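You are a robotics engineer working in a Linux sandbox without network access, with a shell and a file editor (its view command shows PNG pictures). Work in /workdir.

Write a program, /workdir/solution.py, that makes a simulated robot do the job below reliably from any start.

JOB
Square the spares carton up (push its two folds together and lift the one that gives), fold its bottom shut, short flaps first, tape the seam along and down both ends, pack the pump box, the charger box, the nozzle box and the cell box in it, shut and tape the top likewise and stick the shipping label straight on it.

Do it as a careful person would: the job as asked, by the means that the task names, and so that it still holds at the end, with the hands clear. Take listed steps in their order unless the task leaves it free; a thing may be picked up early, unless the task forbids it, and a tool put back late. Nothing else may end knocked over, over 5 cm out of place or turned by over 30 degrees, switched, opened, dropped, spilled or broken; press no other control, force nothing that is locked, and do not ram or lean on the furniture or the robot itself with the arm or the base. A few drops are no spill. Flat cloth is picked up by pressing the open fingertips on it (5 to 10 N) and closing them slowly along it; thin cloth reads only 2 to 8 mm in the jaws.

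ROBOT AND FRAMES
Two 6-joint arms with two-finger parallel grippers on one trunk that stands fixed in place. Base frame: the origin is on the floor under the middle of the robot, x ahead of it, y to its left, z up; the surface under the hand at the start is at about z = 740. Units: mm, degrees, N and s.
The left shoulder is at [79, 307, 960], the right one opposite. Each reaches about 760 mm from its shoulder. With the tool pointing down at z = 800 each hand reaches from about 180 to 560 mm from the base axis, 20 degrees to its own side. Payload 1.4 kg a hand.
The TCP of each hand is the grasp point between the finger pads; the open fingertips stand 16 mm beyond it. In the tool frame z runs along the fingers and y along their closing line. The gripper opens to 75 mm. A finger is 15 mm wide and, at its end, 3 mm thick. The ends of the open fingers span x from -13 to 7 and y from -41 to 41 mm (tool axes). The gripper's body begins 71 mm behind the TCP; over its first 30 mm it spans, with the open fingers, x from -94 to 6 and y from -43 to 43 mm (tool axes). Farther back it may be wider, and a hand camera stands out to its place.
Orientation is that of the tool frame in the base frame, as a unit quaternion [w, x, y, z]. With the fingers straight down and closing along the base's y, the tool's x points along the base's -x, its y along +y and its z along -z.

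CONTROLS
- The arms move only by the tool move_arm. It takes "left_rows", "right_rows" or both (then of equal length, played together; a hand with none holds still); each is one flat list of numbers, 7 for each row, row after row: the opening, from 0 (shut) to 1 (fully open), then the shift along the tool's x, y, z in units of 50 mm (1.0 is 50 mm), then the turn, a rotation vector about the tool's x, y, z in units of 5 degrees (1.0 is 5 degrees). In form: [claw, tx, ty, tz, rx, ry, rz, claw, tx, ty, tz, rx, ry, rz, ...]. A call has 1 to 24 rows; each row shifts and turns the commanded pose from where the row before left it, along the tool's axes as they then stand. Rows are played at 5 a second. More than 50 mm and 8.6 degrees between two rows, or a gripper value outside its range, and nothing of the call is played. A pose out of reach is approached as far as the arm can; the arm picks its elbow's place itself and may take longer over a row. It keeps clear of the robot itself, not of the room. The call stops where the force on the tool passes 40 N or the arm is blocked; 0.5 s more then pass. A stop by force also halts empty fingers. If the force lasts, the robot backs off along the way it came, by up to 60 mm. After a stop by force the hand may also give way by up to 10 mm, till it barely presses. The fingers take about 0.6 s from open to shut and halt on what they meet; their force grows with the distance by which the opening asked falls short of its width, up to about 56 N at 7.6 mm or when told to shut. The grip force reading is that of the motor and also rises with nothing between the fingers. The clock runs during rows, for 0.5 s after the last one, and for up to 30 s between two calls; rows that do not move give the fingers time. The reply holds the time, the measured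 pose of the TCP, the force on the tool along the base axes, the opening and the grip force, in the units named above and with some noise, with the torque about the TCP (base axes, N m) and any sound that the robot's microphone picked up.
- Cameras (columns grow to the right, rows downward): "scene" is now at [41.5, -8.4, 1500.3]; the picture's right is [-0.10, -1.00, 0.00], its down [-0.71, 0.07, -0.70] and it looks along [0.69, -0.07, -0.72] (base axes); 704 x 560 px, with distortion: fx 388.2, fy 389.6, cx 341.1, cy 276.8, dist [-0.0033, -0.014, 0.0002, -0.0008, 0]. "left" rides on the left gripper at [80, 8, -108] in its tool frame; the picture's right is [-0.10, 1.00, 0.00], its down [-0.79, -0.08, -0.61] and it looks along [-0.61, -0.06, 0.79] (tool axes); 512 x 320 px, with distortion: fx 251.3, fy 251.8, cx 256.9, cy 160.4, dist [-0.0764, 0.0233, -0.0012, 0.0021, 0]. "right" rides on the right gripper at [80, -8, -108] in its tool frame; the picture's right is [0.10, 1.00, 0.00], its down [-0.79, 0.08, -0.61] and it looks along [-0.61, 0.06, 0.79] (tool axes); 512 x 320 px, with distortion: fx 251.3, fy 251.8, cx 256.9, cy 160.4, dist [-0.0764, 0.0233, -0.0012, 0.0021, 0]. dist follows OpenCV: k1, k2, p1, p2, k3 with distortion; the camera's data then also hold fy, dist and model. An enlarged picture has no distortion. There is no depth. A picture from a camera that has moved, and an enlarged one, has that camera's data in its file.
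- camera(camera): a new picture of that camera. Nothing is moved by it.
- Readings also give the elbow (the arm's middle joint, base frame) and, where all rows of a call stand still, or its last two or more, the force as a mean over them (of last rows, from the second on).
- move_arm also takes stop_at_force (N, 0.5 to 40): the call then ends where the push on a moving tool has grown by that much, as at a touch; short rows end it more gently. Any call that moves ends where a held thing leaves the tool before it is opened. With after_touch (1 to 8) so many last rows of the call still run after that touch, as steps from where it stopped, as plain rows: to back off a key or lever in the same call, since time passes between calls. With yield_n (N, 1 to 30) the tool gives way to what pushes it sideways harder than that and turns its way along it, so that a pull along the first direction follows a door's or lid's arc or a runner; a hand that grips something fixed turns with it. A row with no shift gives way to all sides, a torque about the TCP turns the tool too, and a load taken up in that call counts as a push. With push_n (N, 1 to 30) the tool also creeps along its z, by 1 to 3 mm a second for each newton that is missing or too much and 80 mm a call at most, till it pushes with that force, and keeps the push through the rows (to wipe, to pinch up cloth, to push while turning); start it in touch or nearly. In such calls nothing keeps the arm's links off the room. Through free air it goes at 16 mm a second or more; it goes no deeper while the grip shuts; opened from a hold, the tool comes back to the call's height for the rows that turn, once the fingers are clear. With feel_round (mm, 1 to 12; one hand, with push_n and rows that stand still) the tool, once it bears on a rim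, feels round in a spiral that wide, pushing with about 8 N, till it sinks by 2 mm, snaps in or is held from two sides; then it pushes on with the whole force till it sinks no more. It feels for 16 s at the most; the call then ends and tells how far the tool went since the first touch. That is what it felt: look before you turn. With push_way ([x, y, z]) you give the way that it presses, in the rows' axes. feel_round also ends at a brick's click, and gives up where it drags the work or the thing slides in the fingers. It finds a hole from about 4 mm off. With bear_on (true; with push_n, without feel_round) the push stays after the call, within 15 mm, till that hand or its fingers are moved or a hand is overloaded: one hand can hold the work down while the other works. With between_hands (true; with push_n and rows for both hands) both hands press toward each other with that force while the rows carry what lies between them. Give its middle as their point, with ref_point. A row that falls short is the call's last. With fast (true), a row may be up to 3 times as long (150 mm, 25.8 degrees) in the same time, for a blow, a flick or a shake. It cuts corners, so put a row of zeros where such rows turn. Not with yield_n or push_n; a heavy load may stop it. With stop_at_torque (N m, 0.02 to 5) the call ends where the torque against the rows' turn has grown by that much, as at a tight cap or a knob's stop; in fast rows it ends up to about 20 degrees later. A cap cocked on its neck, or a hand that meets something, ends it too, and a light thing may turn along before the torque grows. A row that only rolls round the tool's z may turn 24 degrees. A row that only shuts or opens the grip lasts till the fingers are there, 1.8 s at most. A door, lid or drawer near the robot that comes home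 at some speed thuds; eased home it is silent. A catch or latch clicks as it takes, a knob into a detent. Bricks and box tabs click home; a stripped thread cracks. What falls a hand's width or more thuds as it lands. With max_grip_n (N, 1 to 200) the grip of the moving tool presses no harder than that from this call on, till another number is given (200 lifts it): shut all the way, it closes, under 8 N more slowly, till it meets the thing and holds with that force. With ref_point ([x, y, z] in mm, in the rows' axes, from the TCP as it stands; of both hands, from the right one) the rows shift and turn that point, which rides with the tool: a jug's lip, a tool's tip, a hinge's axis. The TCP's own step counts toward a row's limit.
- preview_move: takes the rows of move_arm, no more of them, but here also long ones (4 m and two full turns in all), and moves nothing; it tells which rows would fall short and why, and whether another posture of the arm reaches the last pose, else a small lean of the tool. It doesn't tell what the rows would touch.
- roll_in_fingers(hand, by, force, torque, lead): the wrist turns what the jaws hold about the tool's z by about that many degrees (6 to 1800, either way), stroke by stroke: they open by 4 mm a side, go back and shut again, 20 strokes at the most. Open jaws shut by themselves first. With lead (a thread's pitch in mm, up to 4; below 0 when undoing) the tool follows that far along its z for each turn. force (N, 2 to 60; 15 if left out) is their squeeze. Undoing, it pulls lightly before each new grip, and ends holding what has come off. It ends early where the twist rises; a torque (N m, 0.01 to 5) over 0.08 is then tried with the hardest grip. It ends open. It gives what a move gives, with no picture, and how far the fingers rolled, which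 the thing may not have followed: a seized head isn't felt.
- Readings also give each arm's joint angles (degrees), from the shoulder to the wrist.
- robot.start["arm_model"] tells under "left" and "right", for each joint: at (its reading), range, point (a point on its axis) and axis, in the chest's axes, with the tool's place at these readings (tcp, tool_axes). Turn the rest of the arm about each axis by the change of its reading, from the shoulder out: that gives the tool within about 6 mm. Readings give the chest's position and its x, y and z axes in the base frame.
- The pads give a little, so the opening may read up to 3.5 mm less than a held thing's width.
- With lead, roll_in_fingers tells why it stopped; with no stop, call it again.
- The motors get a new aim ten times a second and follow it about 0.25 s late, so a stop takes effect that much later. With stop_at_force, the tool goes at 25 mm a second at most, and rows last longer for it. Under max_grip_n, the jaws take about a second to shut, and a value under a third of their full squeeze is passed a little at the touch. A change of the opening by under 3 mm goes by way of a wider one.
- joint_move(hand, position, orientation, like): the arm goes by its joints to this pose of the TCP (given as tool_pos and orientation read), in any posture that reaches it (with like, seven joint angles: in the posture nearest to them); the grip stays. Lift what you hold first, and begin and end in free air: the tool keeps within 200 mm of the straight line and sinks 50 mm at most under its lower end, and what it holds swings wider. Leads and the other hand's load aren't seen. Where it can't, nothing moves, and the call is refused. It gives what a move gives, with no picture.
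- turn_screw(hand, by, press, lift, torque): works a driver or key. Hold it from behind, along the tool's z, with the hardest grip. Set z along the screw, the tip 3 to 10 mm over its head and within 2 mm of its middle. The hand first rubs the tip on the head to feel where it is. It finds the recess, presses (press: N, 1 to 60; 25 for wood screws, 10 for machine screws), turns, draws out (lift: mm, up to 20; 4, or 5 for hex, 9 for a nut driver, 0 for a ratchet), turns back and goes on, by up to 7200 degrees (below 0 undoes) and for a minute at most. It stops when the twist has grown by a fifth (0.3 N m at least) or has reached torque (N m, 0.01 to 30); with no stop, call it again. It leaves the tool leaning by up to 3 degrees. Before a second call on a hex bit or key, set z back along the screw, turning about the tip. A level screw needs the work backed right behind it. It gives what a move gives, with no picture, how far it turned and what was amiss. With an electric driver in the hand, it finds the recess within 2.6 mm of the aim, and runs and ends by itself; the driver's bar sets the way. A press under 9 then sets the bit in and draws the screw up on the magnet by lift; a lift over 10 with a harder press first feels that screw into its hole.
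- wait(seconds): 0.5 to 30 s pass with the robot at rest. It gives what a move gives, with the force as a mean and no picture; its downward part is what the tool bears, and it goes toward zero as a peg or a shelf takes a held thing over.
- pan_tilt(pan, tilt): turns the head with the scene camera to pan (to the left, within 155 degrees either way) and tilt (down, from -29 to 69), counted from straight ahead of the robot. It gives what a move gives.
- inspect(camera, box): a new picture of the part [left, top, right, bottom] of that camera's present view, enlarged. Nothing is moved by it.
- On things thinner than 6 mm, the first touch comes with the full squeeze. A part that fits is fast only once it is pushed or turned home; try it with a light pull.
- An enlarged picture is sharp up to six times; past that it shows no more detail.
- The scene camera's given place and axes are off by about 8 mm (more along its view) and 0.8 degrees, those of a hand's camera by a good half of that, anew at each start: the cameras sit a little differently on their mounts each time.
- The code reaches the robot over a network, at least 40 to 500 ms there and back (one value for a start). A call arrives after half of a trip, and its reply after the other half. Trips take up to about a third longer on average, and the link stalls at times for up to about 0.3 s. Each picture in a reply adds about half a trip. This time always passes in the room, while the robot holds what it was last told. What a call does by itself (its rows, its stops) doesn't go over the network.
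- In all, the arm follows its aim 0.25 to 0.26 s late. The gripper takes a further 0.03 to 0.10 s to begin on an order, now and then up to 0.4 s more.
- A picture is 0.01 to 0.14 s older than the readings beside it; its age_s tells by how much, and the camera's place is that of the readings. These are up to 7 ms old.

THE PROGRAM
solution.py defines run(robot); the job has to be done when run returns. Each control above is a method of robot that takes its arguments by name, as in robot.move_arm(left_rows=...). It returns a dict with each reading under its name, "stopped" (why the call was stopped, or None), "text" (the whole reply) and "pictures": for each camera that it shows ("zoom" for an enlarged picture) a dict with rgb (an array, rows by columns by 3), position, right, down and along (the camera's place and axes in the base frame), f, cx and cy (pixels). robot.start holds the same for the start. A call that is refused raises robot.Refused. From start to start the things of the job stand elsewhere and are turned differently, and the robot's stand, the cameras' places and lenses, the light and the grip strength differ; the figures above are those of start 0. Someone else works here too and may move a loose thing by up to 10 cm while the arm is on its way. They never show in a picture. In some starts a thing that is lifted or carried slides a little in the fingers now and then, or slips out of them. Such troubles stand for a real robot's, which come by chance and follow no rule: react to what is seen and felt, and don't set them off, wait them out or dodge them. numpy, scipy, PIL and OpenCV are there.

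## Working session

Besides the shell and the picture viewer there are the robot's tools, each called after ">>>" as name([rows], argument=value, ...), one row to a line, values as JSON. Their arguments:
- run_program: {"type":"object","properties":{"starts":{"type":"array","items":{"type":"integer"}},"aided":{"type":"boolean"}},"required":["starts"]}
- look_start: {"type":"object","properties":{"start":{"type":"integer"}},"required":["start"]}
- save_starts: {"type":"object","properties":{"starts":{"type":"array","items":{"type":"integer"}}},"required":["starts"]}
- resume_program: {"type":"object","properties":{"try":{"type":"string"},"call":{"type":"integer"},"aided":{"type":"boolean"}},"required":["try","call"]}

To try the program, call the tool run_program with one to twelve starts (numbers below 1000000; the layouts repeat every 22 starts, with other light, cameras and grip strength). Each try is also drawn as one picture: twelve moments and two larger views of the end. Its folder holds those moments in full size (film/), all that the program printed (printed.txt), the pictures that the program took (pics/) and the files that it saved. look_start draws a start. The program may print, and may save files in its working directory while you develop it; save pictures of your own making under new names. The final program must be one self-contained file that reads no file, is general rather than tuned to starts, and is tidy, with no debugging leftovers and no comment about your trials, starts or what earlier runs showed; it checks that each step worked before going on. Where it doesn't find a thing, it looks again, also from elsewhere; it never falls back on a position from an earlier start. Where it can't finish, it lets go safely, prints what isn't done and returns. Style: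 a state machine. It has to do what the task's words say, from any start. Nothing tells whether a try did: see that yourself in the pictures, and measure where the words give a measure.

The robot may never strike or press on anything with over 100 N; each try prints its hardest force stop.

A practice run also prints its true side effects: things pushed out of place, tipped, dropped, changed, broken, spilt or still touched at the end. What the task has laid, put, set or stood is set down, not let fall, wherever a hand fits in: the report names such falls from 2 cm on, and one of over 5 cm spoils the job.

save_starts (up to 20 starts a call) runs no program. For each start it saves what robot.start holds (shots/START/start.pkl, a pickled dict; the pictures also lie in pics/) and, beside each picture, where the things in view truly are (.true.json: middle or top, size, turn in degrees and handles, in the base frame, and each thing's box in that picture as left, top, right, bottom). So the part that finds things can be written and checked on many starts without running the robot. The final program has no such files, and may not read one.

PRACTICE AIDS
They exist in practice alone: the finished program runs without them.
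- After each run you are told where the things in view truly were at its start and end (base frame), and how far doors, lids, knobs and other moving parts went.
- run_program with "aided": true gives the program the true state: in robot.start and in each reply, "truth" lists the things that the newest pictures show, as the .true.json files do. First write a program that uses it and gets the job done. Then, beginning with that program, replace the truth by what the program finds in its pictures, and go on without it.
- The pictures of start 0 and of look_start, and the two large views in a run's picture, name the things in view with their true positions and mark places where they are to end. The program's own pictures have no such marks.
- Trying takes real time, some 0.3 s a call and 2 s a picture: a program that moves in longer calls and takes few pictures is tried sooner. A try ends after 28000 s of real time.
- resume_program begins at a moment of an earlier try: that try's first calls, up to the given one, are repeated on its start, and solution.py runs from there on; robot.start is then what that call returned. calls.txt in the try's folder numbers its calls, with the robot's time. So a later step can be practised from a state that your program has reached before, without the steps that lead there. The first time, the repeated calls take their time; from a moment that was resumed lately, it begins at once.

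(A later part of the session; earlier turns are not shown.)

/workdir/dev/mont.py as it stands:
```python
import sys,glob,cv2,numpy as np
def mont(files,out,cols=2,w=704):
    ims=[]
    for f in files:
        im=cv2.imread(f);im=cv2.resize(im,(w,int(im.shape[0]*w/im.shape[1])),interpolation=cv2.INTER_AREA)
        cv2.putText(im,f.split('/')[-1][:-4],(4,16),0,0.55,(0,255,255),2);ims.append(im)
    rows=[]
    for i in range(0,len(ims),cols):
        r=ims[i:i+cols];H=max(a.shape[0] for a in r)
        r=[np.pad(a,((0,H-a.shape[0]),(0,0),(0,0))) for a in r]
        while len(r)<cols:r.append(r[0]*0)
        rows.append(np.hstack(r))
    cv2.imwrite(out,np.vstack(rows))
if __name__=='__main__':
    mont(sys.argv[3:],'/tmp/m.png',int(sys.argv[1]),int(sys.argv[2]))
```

>>> run_program(starts=[22,23,24,25,26,27,28,29,30,31,32], aided=true)

```text
start 22: the program ran to its end; ended at 28 s after 20 calls; force stops 0; side effects: none; picture: runs/039_start22/film.png
truly, at the start (base frame, mm): pump box middle [453.0, 39.0, 757.0], turned 179.0 degrees; spares carton inside top [430.0, -250.0, 828.0], turned -90.0 degrees; charger box middle [632.0, 42.0, 757.0], turned -110.0 degrees; nozzle box middle [601.0, -76.0, 754.0], turned -162.0 degrees; cell box middle [438.0, -69.0, 751.0], turned 41.0 degrees; shipping label middle [715.0, -40.0, 815.0], turned -90.0 degrees; folded teal t-shirt middle [357.0, 296.0, 769.0], turned -89.0 degrees; spares carton left bottom flap middle [385.0, -215.0, 749.0], turned to 0.0 degrees (shut 90.0, open 0.0); spares carton front bottom flap middle [381.0, -250.0, 742.0], turned to 0.0 degrees (shut 90.0, open 0.0); folded teal t-shirt middle [365.0, 287.0, 749.0], turned -91.0 degrees; spares carton left wall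 middle [475.0, -215.0, 749.0], turned to 2.0 degrees (shut 90.0, open 0.0); spares carton back bottom flap middle [381.0, -420.0, 752.0], turned to 0.0 degrees (shut 90.0, open 0.0); spares carton back wall middle [475.0, -420.0, 752.0], turned to 178.0 degrees (shut 90.0, open 0.0); spares carton left top flap middle [565.0, -215.0, 749.0], turned to 0.0 degrees (shut 90.0, open 0.0); spares carton front top flap middle [569.0, -250.0, 742.0], turned to 0.0 degrees (shut 90.0, open 0.0); spares carton back top flap middle [569.0, -420.0, 752.0], turned to 0.0 degrees (shut 90.0, open 0.0)
truly, at the end (base frame, mm): spares carton middle [475.0, -250.0, 742.0], turned -90.0 degrees; pump box middle [453.0, 39.0, 757.0], turned 179.0 degrees; spares carton inside top [430.0, -250.0, 828.0], turned -90.0 degrees; charger box middle [632.0, 42.0, 757.0], turned -110.0 degrees; nozzle box middle [601.0, -76.0, 754.0], turned -162.0 degrees; cell box middle [438.0, -69.0, 751.0], turned 41.0 degrees; shipping label middle [715.0, -40.0, 815.0], turned -90.0 degrees; spares carton back bottom flap middle [381.0, -420.0, 752.0], turned to 0.0 degrees (shut 90.0, open 0.0); folded teal t-shirt middle [357.0, 296.0, 769.0], turned -89.0 degrees
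truly, parts that move: spares carton left bottom flap turns from 90 (shut) to 0 (open) degrees: 0 at the start, 0 to 0 on the way, 0 at the end; spares carton front bottom flap turns from 90 (shut) to 0 (open) degrees: 0 at the start, 0 to 0 on the way, 0 at the end; spares carton left wall turns from 90 (shut) to 0 (open) degrees: 2 at the start, 2 to 2 on the way, 2 at the end; spares carton back bottom flap turns from 90 (shut) to 0 (open) degrees: 0 at the start, 0 to 0 on the way, 0 at the end; spares carton back wall turns from 90 (shut) to 0 (open) degrees: 178 at the start, 178 to 178 on the way, 178 at the end; spares carton left top flap turns from 90 (shut) to 0 (open) degrees: 0 at the start, 0 to 0 on the way, 0 at the end; spares carton front top flap turns from 90 (shut) to 0 (open) degrees: 0 at the start, 0 to 0 on the way, 0 at the end; spares carton back top flap turns from 90 (shut) to 0 (open) degrees: 0 at the start, 0 to 0 on the way, 0 at the end
{'shipping label': ([715.0, -40.0, 815.0], [76.0, 114.0, 0.0], -90.0), 'label feeder': ([741.0, -40.0, 777.0], [120.0, 118.0, 75.0], -90.0), 'carton leaflet': ([739.0, -335.0, 873.0], [420.0, 193.0, 265.0], -90.0), 'red tape gun': ([544.0, -656.0, 769.0], [307.0, 125.0, 58.0], 10.0)}

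start 23: the program ran to its end; ended at 29 s after 21 calls; force stops 0; side effects: none; picture: runs/039_start23/film.png
truly, at the start (base frame, mm): spares carton middle [366.0, -72.0, 742.0], turned -78.0 degrees; pump box middle [389.0, 134.0, 757.0], turned 94.0 degrees; spares carton inside top [322.0, -82.0, 828.0], turned -78.0 degrees; charger box middle [487.0, 114.0, 757.0], turned -169.0 degrees; nozzle box middle [482.0, 202.0, 754.0], turned 139.0 degrees; cell box middle [303.0, 222.0, 751.0], turned 156.0 degrees; shipping label middle [683.0, 115.0, 815.0], turned -83.0 degrees; spares carton front bottom flap middle [274.0, -92.0, 742.0], turned to 0.0 degrees (shut 90.0, open 0.0); spares carton left bottom flap middle [271.0, -57.0, 749.0], turned to 0.0 degrees (shut 90.0, open 0.0); spares carton left wall middle [358.0, -38.0, 749.0], turned to 2.0 degrees (shut 90.0, open 0.0); spares carton back bottom flap middle [310.0, -258.0, 752.0], turned to 0.0 degrees (shut 90.0, open 0.0); spares carton back wall middle [402.0, -238.0, 752.0], turned to 178.0 degrees (shut 90.0, open 0.0); spares carton left top flap middle [446.0, -19.0, 749.0], turned to 0.0 degrees (shut 90.0, open 0.0); spares carton front top flap middle [458.0, -53.0, 742.0], turned to 0.0 degrees (shut 90.0, open 0.0); spares carton back top flap middle [494.0, -219.0, 752.0], turned to 0.0 degrees (shut 90.0, open 0.0); folded teal t-shirt middle [307.0, 446.0, 769.0], turned -89.0 degrees
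truly, at the end (base frame, mm): spares carton middle [366.0, -72.0, 742.0], turned -78.0 degrees; pump box middle [389.0, 134.0, 757.0], turned 94.0 degrees; spares carton inside top [322.0, -82.0, 828.0], turned -78.0 degrees; charger box middle [487.0, 114.0, 757.0], turned -169.0 degrees; nozzle box middle [482.0, 202.0, 754.0], turned 139.0 degrees; cell box middle [303.0, 222.0, 751.0], turned 156.0 degrees; shipping label middle [683.0, 115.0, 815.0], turned -83.0 degrees; folded teal t-shirt middle [307.0, 446.0, 769.0], turned -89.0 degrees; folded teal t-shirt middle [315.0, 437.0, 749.0], turned -91.0 degrees
truly, parts that move: spares carton front bottom flap turns from 90 (shut) to 0 (open) degrees: 0 at the start, 0 to 0 on the way, 0 at the end; spares carton left bottom flap turns from 90 (shut) to 0 (open) degrees: 0 at the start, 0 to 0 on the way, 0 at the end; spares carton left wall turns from 90 (shut) to 0 (open) degrees: 2 at the start, 2 to 2 on the way, 2 at the end; spares carton back bottom flap turns from 90 (shut) to 0 (open) degrees: 0 at the start, 0 to 0 on the way, 0 at the end; spares carton back wall turns from 90 (shut) to 0 (open) degrees: 178 at the start, 178 to 178 on the way, 178 at the end; spares carton left top flap turns from 90 (shut) to 0 (open) degrees: 0 at the start, 0 to 0 on the way, 0 at the end; spares carton front top flap turns from 90 (shut) to 0 (open) degrees: 0 at the start, 0 to 0 on the way, 0 at the end; spares carton back top flap turns from 90 (shut) to 0 (open) degrees: 0 at the start, 0 to 0 on the way, 0 at the end
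{'shipping label': ([683.0, 115.0, 815.0], [76.0, 114.0, 0.0], -83.0), 'red tape gun': ([529.0, -532.0, 769.0], [307.0, 125.0, 58.0], 12.0), 'label feeder': ([709.0, 119.0, 777.0], [120.0, 118.0, 75.0], -83.0), 'carton leaflet': ([682.0, -189.0, 873.0], [420.0, 193.0, 265.0], -92.0)}

start 24: the program ran to its end; ended at 29 s after 20 calls; force stops 0; side effects: none; picture: runs/039_start24/film.png
truly, at the start (base frame, mm): spares carton middle [475.0, -200.0, 742.0], turned -90.0 degrees; pump box middle [365.0, 12.0, 757.0], turned -88.0 degrees; spares carton inside top [430.0, -200.0, 828.0], turned -90.0 degrees; charger box middle [526.0, -37.0, 757.0], turned -163.0 degrees; nozzle box middle [481.0, 88.0, 754.0], turned 75.0 degrees; cell box middle [428.0, -34.0, 751.0], turned -80.0 degrees; shipping label middle [715.0, 10.0, 815.0], turned -90.0 degrees; folded teal t-shirt middle [357.0, 346.0, 769.0], turned -89.0 degrees; spares carton front bottom flap middle [381.0, -200.0, 742.0], turned to 0.0 degrees (shut 90.0, open 0.0); spares carton left bottom flap middle [385.0, -165.0, 749.0], turned to 0.0 degrees (shut 90.0, open 0.0); folded teal t-shirt middle [365.0, 337.0, 749.0], turned -91.0 degrees; spares carton left wall middle [475.0, -165.0, 749.0], turned to 2.0 degrees (shut 90.0, open 0.0); spares carton back bottom flap middle [381.0, -370.0, 752.0], turned to 0.0 degrees (shut 90.0, open 0.0); spares carton back wall middle [475.0, -370.0, 752.0], turned to 178.0 degrees (shut 90.0, open 0.0); spares carton left top flap middle [565.0, -165.0, 749.0], turned to 0.0 degrees (shut 90.0, open 0.0); spares carton front top flap middle [569.0, -200.0, 742.0], turned to 0.0 degrees (shut 90.0, open 0.0)
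truly, at the end (base frame, mm): spares carton middle [475.0, -200.0, 742.0], turned -90.0 degrees; pump box middle [365.0, 12.0, 757.0], turned -88.0 degrees; spares carton inside top [430.0, -200.0, 828.0], turned -90.0 degrees; charger box middle [526.0, -37.0, 757.0], turned -163.0 degrees; nozzle box middle [481.0, 88.0, 754.0], turned 75.0 degrees; cell box middle [428.0, -34.0, 751.0], turned -80.0 degrees; shipping label middle [715.0, 10.0, 815.0], turned -90.0 degrees; folded teal t-shirt middle [357.0, 346.0, 769.0], turned -89.0 degrees; folded teal t-shirt middle [365.0, 337.0, 749.0], turned -91.0 degrees
truly, parts that move: spares carton front bottom flap turns from 90 (shut) to 0 (open) degrees: 0 at the start, 0 to 0 on the way, 0 at the end; spares carton left bottom flap turns from 90 (shut) to 0 (open) degrees: 0 at the start, 0 to 0 on the way, 0 at the end; spares carton left wall turns from 90 (shut) to 0 (open) degrees: 2 at the start, 2 to 2 on the way, 2 at the end; spares carton back bottom flap turns from 90 (shut) to 0 (open) degrees: 0 at the start, 0 to 0 on the way, 0 at the end; spares carton back wall turns from 90 (shut) to 0 (open) degrees: 178 at the start, 178 to 178 on the way, 178 at the end; spares carton left top flap turns from 90 (shut) to 0 (open) degrees: 0 at the start, 0 to 0 on the way, 0 at the end; spares carton front top flap turns from 90 (shut) to 0 (open) degrees: 0 at the start, 0 to 0 on the way, 0 at the end; spares carton back top flap turns from 90 (shut) to 0 (open) degrees: 0 at the start, 0 to 0 on the way, 0 at the end
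{'shipping label': ([715.0, 10.0, 815.0], [76.0, 114.0, 0.0], -90.0), 'label feeder': ([741.0, 10.0, 777.0], [120.0, 118.0, 75.0], -90.0), 'carton leaflet': ([739.0, -285.0, 873.0], [420.0, 193.0, 265.0], -90.0), 'red tape gun': ([544.0, -606.0, 769.0], [307.0, 125.0, 58.0], 10.0)}

start 25: the program ran to its end; ended at 27 s after 20 calls; force stops 0; side effects: none; picture: runs/039_start25/film.png
truly, at the start (base frame, mm): spares carton middle [475.0, -200.0, 742.0], turned -90.0 degrees; pump box middle [365.0, 12.0, 757.0], turned -88.0 degrees; spares carton inside top [430.0, -200.0, 828.0], turned -90.0 degrees; charger box middle [609.0, 28.0, 757.0], turned 12.0 degrees; nozzle box middle [499.0, 85.0, 754.0], turned 136.0 degrees; cell box middle [581.0, 108.0, 751.0], turned 103.0 degrees; shipping label middle [715.0, 10.0, 815.0], turned -90.0 degrees; folded teal t-shirt middle [357.0, 346.0, 769.0], turned -89.0 degrees; spares carton left bottom flap middle [385.0, -165.0, 749.0], turned to 0.0 degrees (shut 90.0, open 0.0); spares carton front bottom flap middle [381.0, -200.0, 742.0], turned to 0.0 degrees (shut 90.0, open 0.0); folded teal t-shirt middle [365.0, 337.0, 749.0], turned -91.0 degrees; spares carton left wall middle [475.0, -165.0, 749.0], turned to 2.0 degrees (shut 90.0, open 0.0); spares carton back bottom flap middle [381.0, -370.0, 752.0], turned to 0.0 degrees (shut 90.0, open 0.0); spares carton back wall middle [475.0, -370.0, 752.0], turned to 178.0 degrees (shut 90.0, open 0.0); spares carton left top flap middle [565.0, -165.0, 749.0], turned to 0.0 degrees (shut 90.0, open 0.0); spares carton front top flap middle [569.0, -200.0, 742.0], turned to 0.0 degrees (shut 90.0, open 0.0)
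truly, at the end (base frame, mm): spares carton middle [475.0, -200.0, 742.0], turned -90.0 degrees; pump box middle [365.0, 12.0, 757.0], turned -88.0 degrees; spares carton inside top [430.0, -200.0, 828.0], turned -90.0 degrees; charger box middle [609.0, 28.0, 757.0], turned 12.0 degrees; nozzle box middle [499.0, 85.0, 754.0], turned 136.0 degrees; cell box middle [581.0, 108.0, 751.0], turned 103.0 degrees; shipping label middle [715.0, 10.0, 815.0], turned -90.0 degrees; folded teal t-shirt middle [357.0, 346.0, 769.0], turned -89.0 degrees; spares carton back bottom flap middle [381.0, -370.0, 752.0], turned to 0.0 degrees (shut 90.0, open 0.0); folded teal t-shirt middle [365.0, 337.0, 749.0], turned -91.0 degrees
truly, parts that move: spares carton left bottom flap turns from 90 (shut) to 0 (open) degrees: 0 at the start, 0 to 0 on the way, 0 at the end; spares carton front bottom flap turns from 90 (shut) to 0 (open) degrees: 0 at the start, 0 to 0 on the way, 0 at the end; spares carton left wall turns from 90 (shut) to 0 (open) degrees: 2 at the start, 2 to 2 on the way, 2 at the end; spares carton back bottom flap turns from 90 (shut) to 0 (open) degrees: 0 at the start, 0 to 0 on the way, 0 at the end; spares carton back wall turns from 90 (shut) to 0 (open) degrees: 178 at the start, 178 to 178 on the way, 178 at the end; spares carton left top flap turns from 90 (shut) to 0 (open) degrees: 0 at the start, 0 to 0 on the way, 0 at the end; spares carton front top flap turns from 90 (shut) to 0 (open) degrees: 0 at the start, 0 to 0 on the way, 0 at the end; spares carton back top flap turns from 90 (shut) to 0 (open) degrees: 0 at the start, 0 to 0 on the way, 0 at the end
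{'shipping label': ([715.0, 10.0, 815.0], [76.0, 114.0, 0.0], -90.0), 'label feeder': ([741.0, 10.0, 777.0], [120.0, 118.0, 75.0], -90.0), 'carton leaflet': ([739.0, -285.0, 873.0], [420.0, 193.0, 265.0], -90.0), 'red tape gun': ([544.0, -606.0, 769.0], [307.0, 125.0, 58.0], 10.0)}

start 26: the program ran to its end; ended at 32 s after 20 calls; force stops 0; side effects: none; picture: runs/039_start26/film.png
truly, at the start (base frame, mm): spares carton middle [346.0, -161.0, 742.0], turned -79.0 degrees; pump box middle [272.0, 39.0, 757.0], turned -68.0 degrees; spares carton inside top [302.0, -169.0, 828.0], turned -79.0 degrees; charger box middle [419.0, 122.0, 757.0], turned -94.0 degrees; nozzle box middle [417.0, 27.0, 754.0], turned 23.0 degrees; cell box middle [304.0, 132.0, 751.0], turned 8.0 degrees; shipping label middle [610.0, 112.0, 815.0], turned -112.0 degrees; spares carton left bottom flap middle [251.0, -143.0, 749.0], turned to 0.0 degrees (shut 90.0, open 0.0); spares carton front bottom flap middle [254.0, -178.0, 742.0], turned to 0.0 degrees (shut 90.0, open 0.0); spares carton left wall middle [339.0, -127.0, 749.0], turned to 2.0 degrees (shut 90.0, open 0.0); spares carton left top flap middle [428.0, -110.0, 749.0], turned to 0.0 degrees (shut 90.0, open 0.0); spares carton front top flap middle [438.0, -144.0, 742.0], turned to 0.0 degrees (shut 90.0, open 0.0); spares carton back bottom flap middle [285.0, -345.0, 752.0], turned to 0.0 degrees (shut 90.0, open 0.0); spares carton back wall middle [377.0, -328.0, 752.0], turned to 178.0 degrees (shut 90.0, open 0.0); spares carton back top flap middle [469.0, -311.0, 752.0], turned to 0.0 degrees (shut 90.0, open 0.0); folded teal t-shirt middle [257.0, 396.0, 769.0], turned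 -89.0 degrees
truly, at the end (base frame, mm): spares carton middle [346.0, -161.0, 742.0], turned -79.0 degrees; pump box middle [272.0, 39.0, 757.0], turned -68.0 degrees; spares carton inside top [302.0, -169.0, 828.0], turned -79.0 degrees; charger box middle [419.0, 122.0, 757.0], turned -94.0 degrees; nozzle box middle [417.0, 27.0, 754.0], turned 23.0 degrees; cell box middle [304.0, 132.0, 751.0], turned 8.0 degrees; shipping label middle [610.0, 112.0, 815.0], turned -112.0 degrees; folded teal t-shirt middle [257.0, 396.0, 769.0], turned -89.0 degrees; folded teal t-shirt middle [265.0, 387.0, 749.0], turned -91.0 degrees; spares carton back bottom flap middle [285.0, -345.0, 752.0], turned to 0.0 degrees (shut 90.0, open 0.0); red tape gun middle [454.0, -535.0, 769.0], turned -4.0 degrees
truly, parts that move: spares carton left bottom flap turns from 90 (shut) to 0 (open) degrees: 0 at the start, 0 to 0 on the way, 0 at the end; spares carton front bottom flap turns from 90 (shut) to 0 (open) degrees: 0 at the start, 0 to 0 on the way, 0 at the end; spares carton left wall turns from 90 (shut) to 0 (open) degrees: 2 at the start, 2 to 2 on the way, 2 at the end; spares carton left top flap turns from 90 (shut) to 0 (open) degrees: 0 at the start, 0 to 0 on the way, 0 at the end; spares carton front top flap turns from 90 (shut) to 0 (open) degrees: 0 at the start, 0 to 0 on the way, 0 at the end; spares carton back bottom flap turns from 90 (shut) to 0 (open) degrees: 0 at the start, 0 to 0 on the way, 0 at the end; spares carton back wall turns from 90 (shut) to 0 (open) degrees: 178 at the start, 178 to 178 on the way, 178 at the end; spares carton back top flap turns from 90 (shut) to 0 (open) degrees: 0 at the start, 0 to 0 on the way, 0 at the end
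{'shipping label': ([610.0, 112.0, 815.0], [76.0, 114.0, 0.0], -112.0), 'red tape gun': ([454.0, -535.0, 769.0], [307.0, 125.0, 58.0], -4.0), 'carton leaflet': ([635.0, -226.0, 873.0], [420.0, 193.0, 265.0], -91.0), 'label feeder': ([634.0, 102.0, 777.0], [120.0, 118.0, 75.0], -112.0)}

start 27: the program ran to its end; ended at 31 s after 21 calls; force stops 0; side effects: none; picture: runs/039_start27/film.png
truly, at the start (base frame, mm): pump box middle [446.0, 77.0, 757.0], turned -155.0 degrees; spares carton inside top [433.0, -165.0, 828.0], turned -78.0 degrees; charger box middle [613.0, 42.0, 757.0], turned -143.0 degrees; nozzle box middle [620.0, 143.0, 754.0], turned -100.0 degrees; cell box middle [541.0, 159.0, 751.0], turned -22.0 degrees; shipping label middle [789.0, 113.0, 815.0], turned -88.0 degrees; spares carton left bottom flap middle [381.0, -140.0, 749.0], turned to 0.0 degrees (shut 90.0, open 0.0); folded teal t-shirt middle [407.0, 396.0, 769.0], turned -89.0 degrees; spares carton front bottom flap middle [385.0, -175.0, 742.0], turned to 0.0 degrees (shut 90.0, open 0.0); folded teal t-shirt middle [415.0, 387.0, 749.0], turned -91.0 degrees; spares carton left wall middle [469.0, -121.0, 749.0], turned to 2.0 degrees (shut 90.0, open 0.0); spares carton left top flap middle [557.0, -101.0, 749.0], turned to 0.0 degrees (shut 90.0, open 0.0); spares carton back bottom flap middle [421.0, -341.0, 752.0], turned to 0.0 degrees (shut 90.0, open 0.0); spares carton front top flap middle [568.0, -135.0, 742.0], turned to 0.0 degrees (shut 90.0, open 0.0); spares carton back wall middle [513.0, -321.0, 752.0], turned to 178.0 degrees (shut 90.0, open 0.0); spares carton back top flap middle [605.0, -301.0, 752.0], turned to 0.0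 degrees (shut 90.0, open 0.0)
truly, at the end (base frame, mm): spares carton middle [476.0, -155.0, 742.0], turned -78.0 degrees; pump box middle [446.0, 77.0, 757.0], turned -155.0 degrees; spares carton inside top [433.0, -165.0, 828.0], turned -78.0 degrees; charger box middle [613.0, 42.0, 757.0], turned -143.0 degrees; nozzle box middle [620.0, 143.0, 754.0], turned -100.0 degrees; cell box middle [541.0, 159.0, 751.0], turned -22.0 degrees; shipping label middle [789.0, 113.0, 815.0], turned -88.0 degrees; folded teal t-shirt middle [407.0, 396.0, 769.0], turned -89.0 degrees; folded teal t-shirt middle [415.0, 387.0, 749.0], turned -91.0 degrees
truly, parts that move: spares carton left bottom flap turns from 90 (shut) to 0 (open) degrees: 0 at the start, 0 to 0 on the way, 0 at the end; spares carton front bottom flap turns from 90 (shut) to 0 (open) degrees: 0 at the start, 0 to 0 on the way, 0 at the end; spares carton left wall turns from 90 (shut) to 0 (open) degrees: 2 at the start, 2 to 2 on the way, 2 at the end; spares carton left top flap turns from 90 (shut) to 0 (open) degrees: 0 at the start, 0 to 0 on the way, 0 at the end; spares carton back bottom flap turns from 90 (shut) to 0 (open) degrees: 0 at the start, 0 to 0 on the way, 0 at the end; spares carton front top flap turns from 90 (shut) to 0 (open) degrees: 0 at the start, 0 to 0 on the way, 0 at the end; spares carton back wall turns from 90 (shut) to 0 (open) degrees: 178 at the start, 178 to 178 on the way, 178 at the end; spares carton back top flap turns from 90 (shut) to 0 (open) degrees: 0 at the start, 0 to 0 on the way, 0 at the end
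{'shipping label': ([789.0, 113.0, 815.0], [76.0, 114.0, 0.0], -88.0), 'label feeder': ([815.0, 114.0, 777.0], [120.0, 118.0, 75.0], -88.0), 'carton leaflet': ([782.0, -191.0, 873.0], [420.0, 193.0, 265.0], -92.0), 'red tape gun': ([682.0, -558.0, 769.0], [307.0, 125.0, 58.0], 12.0)}

start 28: the program ran to its end; ended at 30 s after 21 calls; force stops 0; side effects: none; picture: runs/039_start28/film.png
truly, at the start (base frame, mm): spares carton middle [518.0, -122.0, 742.0], turned -94.0 degrees; pump box middle [439.0, 80.0, 757.0], turned 39.0 degrees; spares carton inside top [474.0, -120.0, 828.0], turned -94.0 degrees; charger box middle [633.0, 194.0, 757.0], turned -26.0 degrees; nozzle box middle [587.0, 93.0, 754.0], turned 65.0 degrees; cell box middle [483.0, 203.0, 751.0], turned 35.0 degrees; shipping label middle [745.0, 181.0, 815.0], turned -97.0 degrees; folded teal t-shirt middle [407.0, 446.0, 769.0], turned -89.0 degrees; folded teal t-shirt middle [415.0, 437.0, 749.0], turned -91.0 degrees; spares carton front bottom flap middle [425.0, -116.0, 742.0], turned to 0.0 degrees (shut 90.0, open 0.0); spares carton left bottom flap middle [431.0, -82.0, 749.0], turned to 0.0 degrees (shut 90.0, open 0.0); spares carton back bottom flap middle [414.0, -286.0, 752.0], turned to 0.0 degrees (shut 90.0, open 0.0); spares carton left wall middle [521.0, -87.0, 749.0], turned to 2.0 degrees (shut 90.0, open 0.0); spares carton back wall middle [508.0, -292.0, 752.0], turned to 178.0 degrees (shut 90.0, open 0.0); spares carton left top flap middle [610.0, -93.0, 749.0], turned to 0.0 degrees (shut 90.0, open 0.0); spares carton front top flap middle [612.0, -128.0, 742.0], turned to 0.0 degrees (shut 90.0, open 0.0)
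truly, at the end (base frame, mm): spares carton middle [518.0, -122.0, 742.0], turned -94.0 degrees; pump box middle [439.0, 80.0, 757.0], turned 39.0 degrees; spares carton inside top [474.0, -120.0, 828.0], turned -94.0 degrees; charger box middle [633.0, 194.0, 757.0], turned -26.0 degrees; nozzle box middle [587.0, 93.0, 754.0], turned 65.0 degrees; cell box middle [483.0, 203.0, 751.0], turned 35.0 degrees; shipping label middle [745.0, 181.0, 815.0], turned -97.0 degrees; folded teal t-shirt middle [407.0, 446.0, 769.0], turned -89.0 degrees; folded teal t-shirt middle [415.0, 437.0, 749.0], turned -91.0 degrees
truly, parts that move: spares carton front bottom flap turns from 90 (shut) to 0 (open) degrees: 0 at the start, 0 to 0 on the way, 0 at the end; spares carton left bottom flap turns from 90 (shut) to 0 (open) degrees: 0 at the start, 0 to 0 on the way, 0 at the end; spares carton back bottom flap turns from 90 (shut) to 0 (open) degrees: 0 at the start, 0 to 0 on the way, 0 at the end; spares carton left wall turns from 90 (shut) to 0 (open) degrees: 2 at the start, 2 to 2 on the way, 2 at the end; spares carton back wall turns from 90 (shut) to 0 (open) degrees: 178 at the start, 178 to 178 on the way, 178 at the end; spares carton left top flap turns from 90 (shut) to 0 (open) degrees: 0 at the start, 0 to 0 on the way, 0 at the end; spares carton front top flap turns from 90 (shut) to 0 (open) degrees: 0 at the start, 0 to 0 on the way, 0 at the end; spares carton back top flap turns from 90 (shut) to 0 (open) degrees: 0 at the start, 0 to 0 on the way, 0 at the end
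{'shipping label': ([745.0, 181.0, 815.0], [76.0, 114.0, 0.0], -97.0), 'red tape gun': ([566.0, -486.0, 769.0], [307.0, 125.0, 58.0], -1.0), 'label feeder': ([771.0, 178.0, 777.0], [120.0, 118.0, 75.0], -97.0), 'carton leaflet': ([774.0, -174.0, 873.0], [420.0, 193.0, 265.0], -90.0)}

start 29: the program ran to its end; ended at 30 s after 21 calls; force stops 0; side effects: none; picture: runs/039_start29/film.png
truly, at the start (base frame, mm): spares carton middle [485.0, -156.0, 742.0], turned -90.0 degrees; pump box middle [362.0, 126.0, 757.0], turned -85.0 degrees; spares carton inside top [440.0, -156.0, 828.0], turned -90.0 degrees; charger box middle [546.0, 121.0, 757.0], turned 160.0 degrees; nozzle box middle [429.0, 11.0, 754.0], turned 168.0 degrees; cell box middle [443.0, 107.0, 751.0], turned 118.0 degrees; shipping label middle [703.0, 136.0, 815.0], turned -119.0 degrees; folded teal t-shirt middle [357.0, 396.0, 769.0], turned -89.0 degrees; folded teal t-shirt middle [365.0, 387.0, 749.0], turned -91.0 degrees; spares carton left bottom flap middle [395.0, -121.0, 749.0], turned to 0.0 degrees (shut 90.0, open 0.0); spares carton front bottom flap middle [391.0, -156.0, 742.0], turned to 0.0 degrees (shut 90.0, open 0.0); spares carton left wall middle [485.0, -121.0, 749.0], turned to 2.0 degrees (shut 90.0, open 0.0); spares carton back bottom flap middle [391.0, -326.0, 752.0], turned to 0.0 degrees (shut 90.0, open 0.0); spares carton back wall middle [485.0, -326.0, 752.0], turned to 178.0 degrees (shut 90.0, open 0.0); spares carton left top flap middle [575.0, -121.0, 749.0], turned to 0.0 degrees (shut 90.0, open 0.0); spares carton front top flap middle [579.0, -156.0, 742.0], turned to 0.0 degrees (shut 90.0, open 0.0)
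truly, at the end (base frame, mm): spares carton middle [485.0, -156.0, 742.0], turned -90.0 degrees; pump box middle [362.0, 126.0, 757.0], turned -85.0 degrees; spares carton inside top [440.0, -156.0, 828.0], turned -90.0 degrees; charger box middle [546.0, 121.0, 757.0], turned 160.0 degrees; nozzle box middle [429.0, 11.0, 754.0], turned 168.0 degrees; cell box middle [443.0, 107.0, 751.0], turned 118.0 degrees; shipping label middle [703.0, 136.0, 815.0], turned -119.0 degrees; folded teal t-shirt middle [357.0, 396.0, 769.0], turned -89.0 degrees; folded teal t-shirt middle [365.0, 387.0, 749.0], turned -91.0 degrees
truly, parts that move: spares carton left bottom flap turns from 90 (shut) to 0 (open) degrees: 0 at the start, 0 to 0 on the way, 0 at the end; spares carton front bottom flap turns from 90 (shut) to 0 (open) degrees: 0 at the start, 0 to 0 on the way, 0 at the end; spares carton left wall turns from 90 (shut) to 0 (open) degrees: 2 at the start, 2 to 2 on the way, 2 at the end; spares carton back bottom flap turns from 90 (shut) to 0 (open) degrees: 0 at the start, 0 to 0 on the way, 0 at the end; spares carton back wall turns from 90 (shut) to 0 (open) degrees: 178 at the start, 178 to 178 on the way, 178 at the end; spares carton left top flap turns from 90 (shut) to 0 (open) degrees: 0 at the start, 0 to 0 on the way, 0 at the end; spares carton front top flap turns from 90 (shut) to 0 (open) degrees: 0 at the start, 0 to 0 on the way, 0 at the end; spares carton back top flap turns from 90 (shut) to 0 (open) degrees: 0 at the start, 0 to 0 on the way, 0 at the end
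{'shipping label': ([703.0, 136.0, 815.0], [76.0, 114.0, 0.0], -119.0), 'red tape gun': ([584.0, -570.0, 769.0], [307.0, 125.0, 58.0], 13.0), 'label feeder': ([726.0, 123.0, 777.0], [120.0, 118.0, 75.0], -119.0), 'carton leaflet': ([741.0, -226.0, 873.0], [420.0, 193.0, 265.0], -90.0)}

start 30: the program ran to its end; ended at 30 s after 20 calls; force stops 0; side effects: none; picture: runs/039_start30/film.png
truly, at the start (base frame, mm): spares carton middle [404.0, -274.0, 742.0], turned -86.0 degrees; pump box middle [347.0, -13.0, 757.0], turned 74.0 degrees; spares carton inside top [360.0, -278.0, 828.0], turned -86.0 degrees; charger box middle [539.0, -60.0, 757.0], turned -71.0 degrees; nozzle box middle [573.0, 29.0, 754.0], turned 173.0 degrees; cell box middle [432.0, -56.0, 751.0], turned 47.0 degrees; shipping label middle [731.0, 32.0, 815.0], turned -89.0 degrees; spares carton left bottom flap middle [312.0, -246.0, 749.0], turned to 0.0 degrees (shut 90.0, open 0.0); spares carton front bottom flap middle [311.0, -282.0, 742.0], turned to 0.0 degrees (shut 90.0, open 0.0); spares carton left wall middle [401.0, -239.0, 749.0], turned to 2.0 degrees (shut 90.0, open 0.0); spares carton back bottom flap middle [324.0, -451.0, 752.0], turned to 0.0 degrees (shut 90.0, open 0.0); spares carton left top flap middle [491.0, -232.0, 749.0], turned to 0.0 degrees (shut 90.0, open 0.0); spares carton back wall middle [417.0, -444.0, 752.0], turned to 178.0 degrees (shut 90.0, open 0.0); spares carton front top flap middle [498.0, -267.0, 742.0], turned to 0.0 degrees (shut 90.0, open 0.0); folded teal t-shirt middle [357.0, 296.0, 769.0], turned -89.0 degrees; folded teal t-shirt middle [365.0, 287.0, 749.0], turned -91.0 degrees
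truly, at the end (base frame, mm): spares carton middle [404.0, -274.0, 742.0], turned -86.0 degrees; pump box middle [347.0, -13.0, 757.0], turned 74.0 degrees; spares carton inside top [360.0, -278.0, 828.0], turned -86.0 degrees; charger box middle [539.0, -60.0, 757.0], turned -71.0 degrees; nozzle box middle [573.0, 29.0, 754.0], turned 173.0 degrees; cell box middle [432.0, -56.0, 751.0], turned 47.0 degrees; shipping label middle [731.0, 32.0, 815.0], turned -89.0 degrees; spares carton back bottom flap middle [324.0, -451.0, 752.0], turned to 0.0 degrees (shut 90.0, open 0.0); spares carton back wall middle [417.0, -444.0, 752.0], turned to 178.0 degrees (shut 90.0, open 0.0)
truly, parts that move: spares carton left bottom flap turns from 90 (shut) to 0 (open) degrees: 0 at the start, 0 to 0 on the way, 0 at the end; spares carton front bottom flap turns from 90 (shut) to 0 (open) degrees: 0 at the start, 0 to 0 on the way, 0 at the end; spares carton left wall turns from 90 (shut) to 0 (open) degrees: 2 at the start, 2 to 2 on the way, 2 at the end; spares carton back bottom flap turns from 90 (shut) to 0 (open) degrees: 0 at the start, 0 to 0 on the way, 0 at the end; spares carton left top flap turns from 90 (shut) to 0 (open) degrees: 0 at the start, 0 to 0 on the way, 0 at the end; spares carton back wall turns from 90 (shut) to 0 (open) degrees: 178 at the start, 178 to 178 on the way, 178 at the end; spares carton front top flap turns from 90 (shut) to 0 (open) degrees: 0 at the start, 0 to 0 on the way, 0 at the end; spares carton back top flap turns from 90 (shut) to 0 (open) degrees: 0 at the start, 0 to 0 on the way, 0 at the end
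{'shipping label': ([731.0, 32.0, 815.0], [76.0, 114.0, 0.0], -89.0), 'label feeder': ([757.0, 33.0, 777.0], [120.0, 118.0, 75.0], -89.0), 'carton leaflet': ([744.0, -315.0, 873.0], [420.0, 193.0, 265.0], -90.0)}

start 31: the program ran to its end; ended at 28 s after 20 calls; force stops 0; side effects: none; picture: runs/039_start31/film.png
truly, at the start (base frame, mm): pump box middle [515.0, -22.0, 757.0], turned -8.0 degrees; spares carton inside top [454.0, -201.0, 828.0], turned -95.0 degrees; charger box middle [648.0, -14.0, 757.0], turned 31.0 degrees; nozzle box middle [414.0, 59.0, 754.0], turned -49.0 degrees; cell box middle [587.0, 92.0, 751.0], turned -128.0 degrees; shipping label middle [773.0, 66.0, 815.0], turned -94.0 degrees; spares carton front bottom flap middle [405.0, -197.0, 742.0], turned to 0.0 degrees (shut 90.0, open 0.0); spares carton left bottom flap middle [412.0, -162.0, 749.0], turned to 0.0 degrees (shut 90.0, open 0.0); folded teal t-shirt middle [407.0, 346.0, 769.0], turned -89.0 degrees; spares carton back bottom flap middle [390.0, -366.0, 752.0], turned to 0.0 degrees (shut 90.0, open 0.0); folded teal t-shirt middle [415.0, 337.0, 749.0], turned -91.0 degrees; spares carton left wall middle [502.0, -170.0, 749.0], turned to 2.0 degrees (shut 90.0, open 0.0); spares carton back wall middle [484.0, -374.0, 752.0], turned to 178.0 degrees (shut 90.0, open 0.0); spares carton left top flap middle [591.0, -178.0, 749.0], turned to 0.0 degrees (shut 90.0, open 0.0); spares carton front top flap middle [592.0, -213.0, 742.0], turned to 0.0 degrees (shut 90.0, open 0.0); spares carton back top flap middle [577.0, -383.0, 752.0], turned to 0.0 degrees (shut 90.0, open 0.0)
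truly, at the end (base frame, mm): pump box middle [515.0, -22.0, 757.0], turned -8.0 degrees; spares carton inside top [454.0, -201.0, 828.0], turned -95.0 degrees; charger box middle [648.0, -14.0, 757.0], turned 31.0 degrees; nozzle box middle [414.0, 59.0, 754.0], turned -49.0 degrees; cell box middle [587.0, 92.0, 751.0], turned -128.0 degrees; shipping label middle [773.0, 66.0, 815.0], turned -94.0 degrees
truly, parts that move: spares carton front bottom flap turns from 90 (shut) to 0 (open) degrees: 0 at the start, 0 to 0 on the way, 0 at the end; spares carton left bottom flap turns from 90 (shut) to 0 (open) degrees: 0 at the start, 0 to 0 on the way, 0 at the end; spares carton back bottom flap turns from 90 (shut) to 0 (open) degrees: 0 at the start, 0 to 0 on the way, 0 at the end; spares carton left wall turns from 90 (shut) to 0 (open) degrees: 2 at the start, 2 to 2 on the way, 2 at the end; spares carton back wall turns from 90 (shut) to 0 (open) degrees: 178 at the start, 178 to 178 on the way, 178 at the end; spares carton left top flap turns from 90 (shut) to 0 (open) degrees: 0 at the start, 0 to 0 on the way, 0 at the end; spares carton front top flap turns from 90 (shut) to 0 (open) degrees: 0 at the start, 0 to 0 on the way, 0 at the end; spares carton back top flap turns from 90 (shut) to 0 (open) degrees: 0 at the start, 0 to 0 on the way, 0 at the end
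{'shipping label': ([773.0, 66.0, 815.0], [76.0, 114.0, 0.0], -94.0), 'label feeder': ([799.0, 65.0, 777.0], [120.0, 118.0, 75.0], -94.0), 'carton leaflet': ([797.0, -288.0, 873.0], [420.0, 193.0, 265.0], -89.0), 'red tape gun': ([666.0, -637.0, 769.0], [307.0, 125.0, 58.0], 10.0)}

start 32: the program ran to its end; ended at 34 s after 21 calls; force stops 0; side effects: none; picture: runs/039_start32/film.png
truly, at the start (base frame, mm): spares carton middle [482.0, -132.0, 742.0], turned -89.0 degrees; pump box middle [433.0, 227.0, 757.0], turned -172.0 degrees; spares carton inside top [437.0, -133.0, 828.0], turned -89.0 degrees; charger box middle [617.0, 149.0, 757.0], turned 107.0 degrees; nozzle box middle [447.0, 84.0, 754.0], turned -84.0 degrees; cell box middle [374.0, 46.0, 751.0], turned -9.0 degrees; shipping label middle [708.0, 193.0, 815.0], turned -88.0 degrees; spares carton left bottom flap middle [391.0, -98.0, 749.0], turned to 0.0 degrees (shut 90.0, open 0.0); spares carton front bottom flap middle [388.0, -134.0, 742.0], turned to 0.0 degrees (shut 90.0, open 0.0); spares carton left wall middle [481.0, -97.0, 749.0], turned to 2.0 degrees (shut 90.0, open 0.0); spares carton back bottom flap middle [390.0, -304.0, 752.0], turned to 0.0 degrees (shut 90.0, open 0.0); folded teal t-shirt middle [357.0, 446.0, 769.0], turned -89.0 degrees; folded teal t-shirt middle [365.0, 437.0, 749.0], turned -91.0 degrees; spares carton back wall middle [484.0, -302.0, 752.0], turned to 178.0 degrees (shut 90.0, open 0.0); spares carton left top flap middle [571.0, -96.0, 749.0], turned to 0.0 degrees (shut 90.0, open 0.0); spares carton front top flap middle [575.0, -131.0, 742.0], turned to 0.0 degrees (shut 90.0, open 0.0)
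truly, at the end (base frame, mm): spares carton middle [482.0, -132.0, 742.0], turned -89.0 degrees; pump box middle [433.0, 227.0, 757.0], turned -172.0 degrees; spares carton inside top [437.0, -133.0, 828.0], turned -89.0 degrees; charger box middle [617.0, 149.0, 757.0], turned 107.0 degrees; nozzle box middle [447.0, 84.0, 754.0], turned -84.0 degrees; cell box middle [374.0, 46.0, 751.0], turned -9.0 degrees; shipping label middle [708.0, 193.0, 815.0], turned -88.0 degrees; folded teal t-shirt middle [357.0, 446.0, 769.0], turned -89.0 degrees; folded teal t-shirt middle [365.0, 437.0, 749.0], turned -91.0 degrees
truly, parts that move: spares carton left bottom flap turns from 90 (shut) to 0 (open) degrees: 0 at the start, 0 to 0 on the way, 0 at the end; spares carton front bottom flap turns from 90 (shut) to 0 (open) degrees: 0 at the start, 0 to 0 on the way, 0 at the end; spares carton left wall turns from 90 (shut) to 0 (open) degrees: 2 at the start, 2 to 2 on the way, 2 at the end; spares carton back bottom flap turns from 90 (shut) to 0 (open) degrees: 0 at the start, 0 to 0 on the way, 0 at the end; spares carton back wall turns from 90 (shut) to 0 (open) degrees: 178 at the start, 178 to 178 on the way, 178 at the end; spares carton left top flap turns from 90 (shut) to 0 (open) degrees: 0 at the start, 0 to 0 on the way, 0 at the end; spares carton front top flap turns from 90 (shut) to 0 (open) degrees: 0 at the start, 0 to 0 on the way, 0 at the end; spares carton back top flap turns from 90 (shut) to 0 (open) degrees: 0 at the start, 0 to 0 on the way, 0 at the end
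{'shipping label': ([708.0, 193.0, 815.0], [76.0, 114.0, 0.0], -88.0), 'red tape gun': ([498.0, -489.0, 769.0], [307.0, 125.0, 58.0], 3.0), 'label feeder': ([734.0, 194.0, 777.0], [120.0, 118.0, 75.0], -88.0), 'carton leaflet': ([743.0, -167.0, 873.0], [420.0, 193.0, 265.0], -90.0)}
```

```bash
cd /workdir; ls runs/039_start22 runs/039_start22/pics; cat runs/039_start22/calls.txt | cut -c1-110; python3 dev/mont.py 3 560 $(for s in 22 23 26 27 30 31; do ls runs/039_start$s/pics/*scene.png | tail -1; done)
```

```text
runs/039_start22:
calls.txt
film
film.png
log.pkl
pics
printed.txt
solution.py

runs/039_start22/pics:
000_left.json
000_left.png
000_right.json
000_right.png
000_scene.json
000_scene.png
004_scene.json
004_scene.png
005_zoom.json
005_zoom.png
006_zoom.json
006_zoom.png
008_zoom.json
008_zoom.png
009_zoom.json
009_zoom.png
012_zoom.json
012_zoom.png
013_zoom.json
013_zoom.png
016_zoom.json
016_zoom.png
017_zoom.json
017_zoom.png
021_scene.json
021_scene.png
022_zoom.json
022_zoom.png
023_zoom.json
023_zoom.png
024_zoom.json
024_zoom.png
1 1.2 s pan_tilt
2 6.0 s move_arm
3 6.2 s camera
4 6.4 s inspect
5 6.7 s inspect
6 10.2 s move_arm
7 10.3 s inspect
8 10.6 s inspect
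9 14.1 s move_arm
10 14.3 s inspect
11 14.5 s inspect
12 19.2 s move_arm
13 19.4 s inspect
14 19.6 s inspect
15 22.9 s move_arm
16 27.4 s move_arm
17 27.5 s camera
18 27.7 s inspect
19 28.0 s inspect
20 28.2 s inspect
```

View /tmp/m.png

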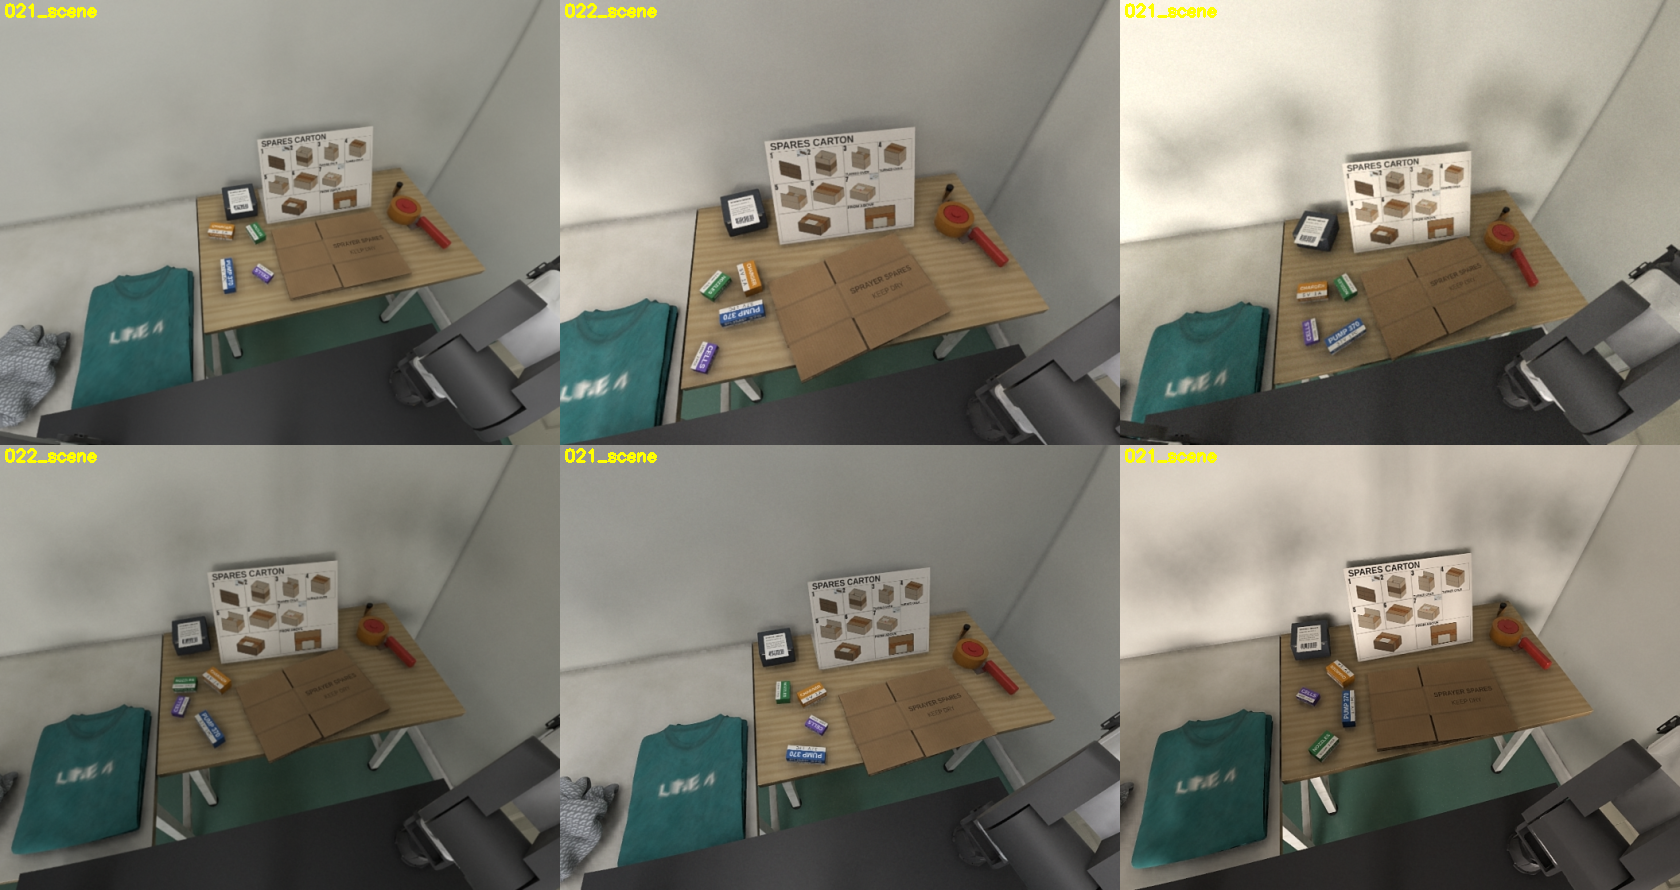

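```bash
cd /workdir; ls runs | head -60 | tr '\n' ' '; cat dev/t11.py; ls runs/004*/pics runs/005*/pics | grep png | tr '\n' ' '
```

```text
002_start1 004_start0 005_start0 006_start0 007_start0 008_start0 009_start0 010_start18 011_start18 012_start18 013_start18 014_start18 015_start18 016_start18 017_start18 018_start18 019_start18 020_start18 021_start18 022_start18 023_start18 024_start18 025_start18 026_start18 027_start18 028_start18 029_start18 030_start18 031_start18 032_start18 033_start18 034_start18 035_start18 036_start18 037_start18 038_start18 039_start22 039_start23 039_start24 039_start25 039_start26 039_start27 039_start28 039_start29 039_start30 039_start31 039_start32 exec(open('lib0.py').read());exec(open('lib1.py').read());exec(open('lib2.py').read())
from scipy.spatial.distance import cdist
import sys
def pg(A,B): return float((cdist(A[:,:3],B[:,:3])-A[:,3,None]-B[None,:,3]).min())
g=grasp(1,15,-55)
ORI=[(az,p,r,aim(az,p,r)) for az in range(-120,31,15) for p in (15,30,45,60) for r in range(-120,121,40)]
def right_set(C,psi,phases):
    Y=rz(psi);u=Y[:,1];S=[];m=99
    for y,z,t in phases:
        ro=C+u*y+UP*z;G=gun_frame(90+psi,t);p,R=on_gun(ro-G@ROLLER,G,g);mm=margin('right',p,R);m=min(m,mm)
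        if mm<-20: return None,mm
        B=np.vstack([balls('right',p,R,22),gun_balls(ro,G)]);m=min(m,box_gap(B[:-30],DECK),pg(B,POLE));S.append(B)
    return np.vstack(S),m
for H in (927,841):
  for C in ((420,-60),(420,-150),(420,-240),(480,-150)):
    for psi in (-15,0,30,45,60,75,90):
        C3=V(*C,H);Y=rz(psi);ex,u=Y[:,0],Y[:,1]
        S,m=right_set(C3,psi,((115,14,20),(135,0,45),(135,-50,55),(137,-45,20)))
        _,m0=right_set(C3,psi,((-135,-50,-25),(-135,10,-15)))
        if S is None or m<0: continue
        best=(-99,)
        for a,bb in ((90,-55),(90,55),(20,-50),(20,50),(20,0),(-50,0)):
            for az,pp,r,R in ORI:
                p=tcp_for(C3+u*a+ex*bb+UP*2,R)
                if margin('left',p,R)<8: continue
                B=balls('left',p,R,0)
                if box_gap(B,(C3-UP*95,Y,V(87,122,96)))<2 or box_gap(B,DECK)<10: continue
                d=pg(B,S)
                if d>best[0]: best=(round(d),a,bb,az,pp,r)
        print(H,C,psi,'end',round(m),'start',round(m0),best)
000_left.png 000_right.png 000_scene.png 003_scene.png 004_zoom.png 005_zoom.png 006_zoom.png 000_left.png 000_right.png 000_scene.png 005_right.png 006_zoom.png 010_right.png 011_zoom.png 015_right.png 016_zoom.png 019_scene.png 020_zoom.png 
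```

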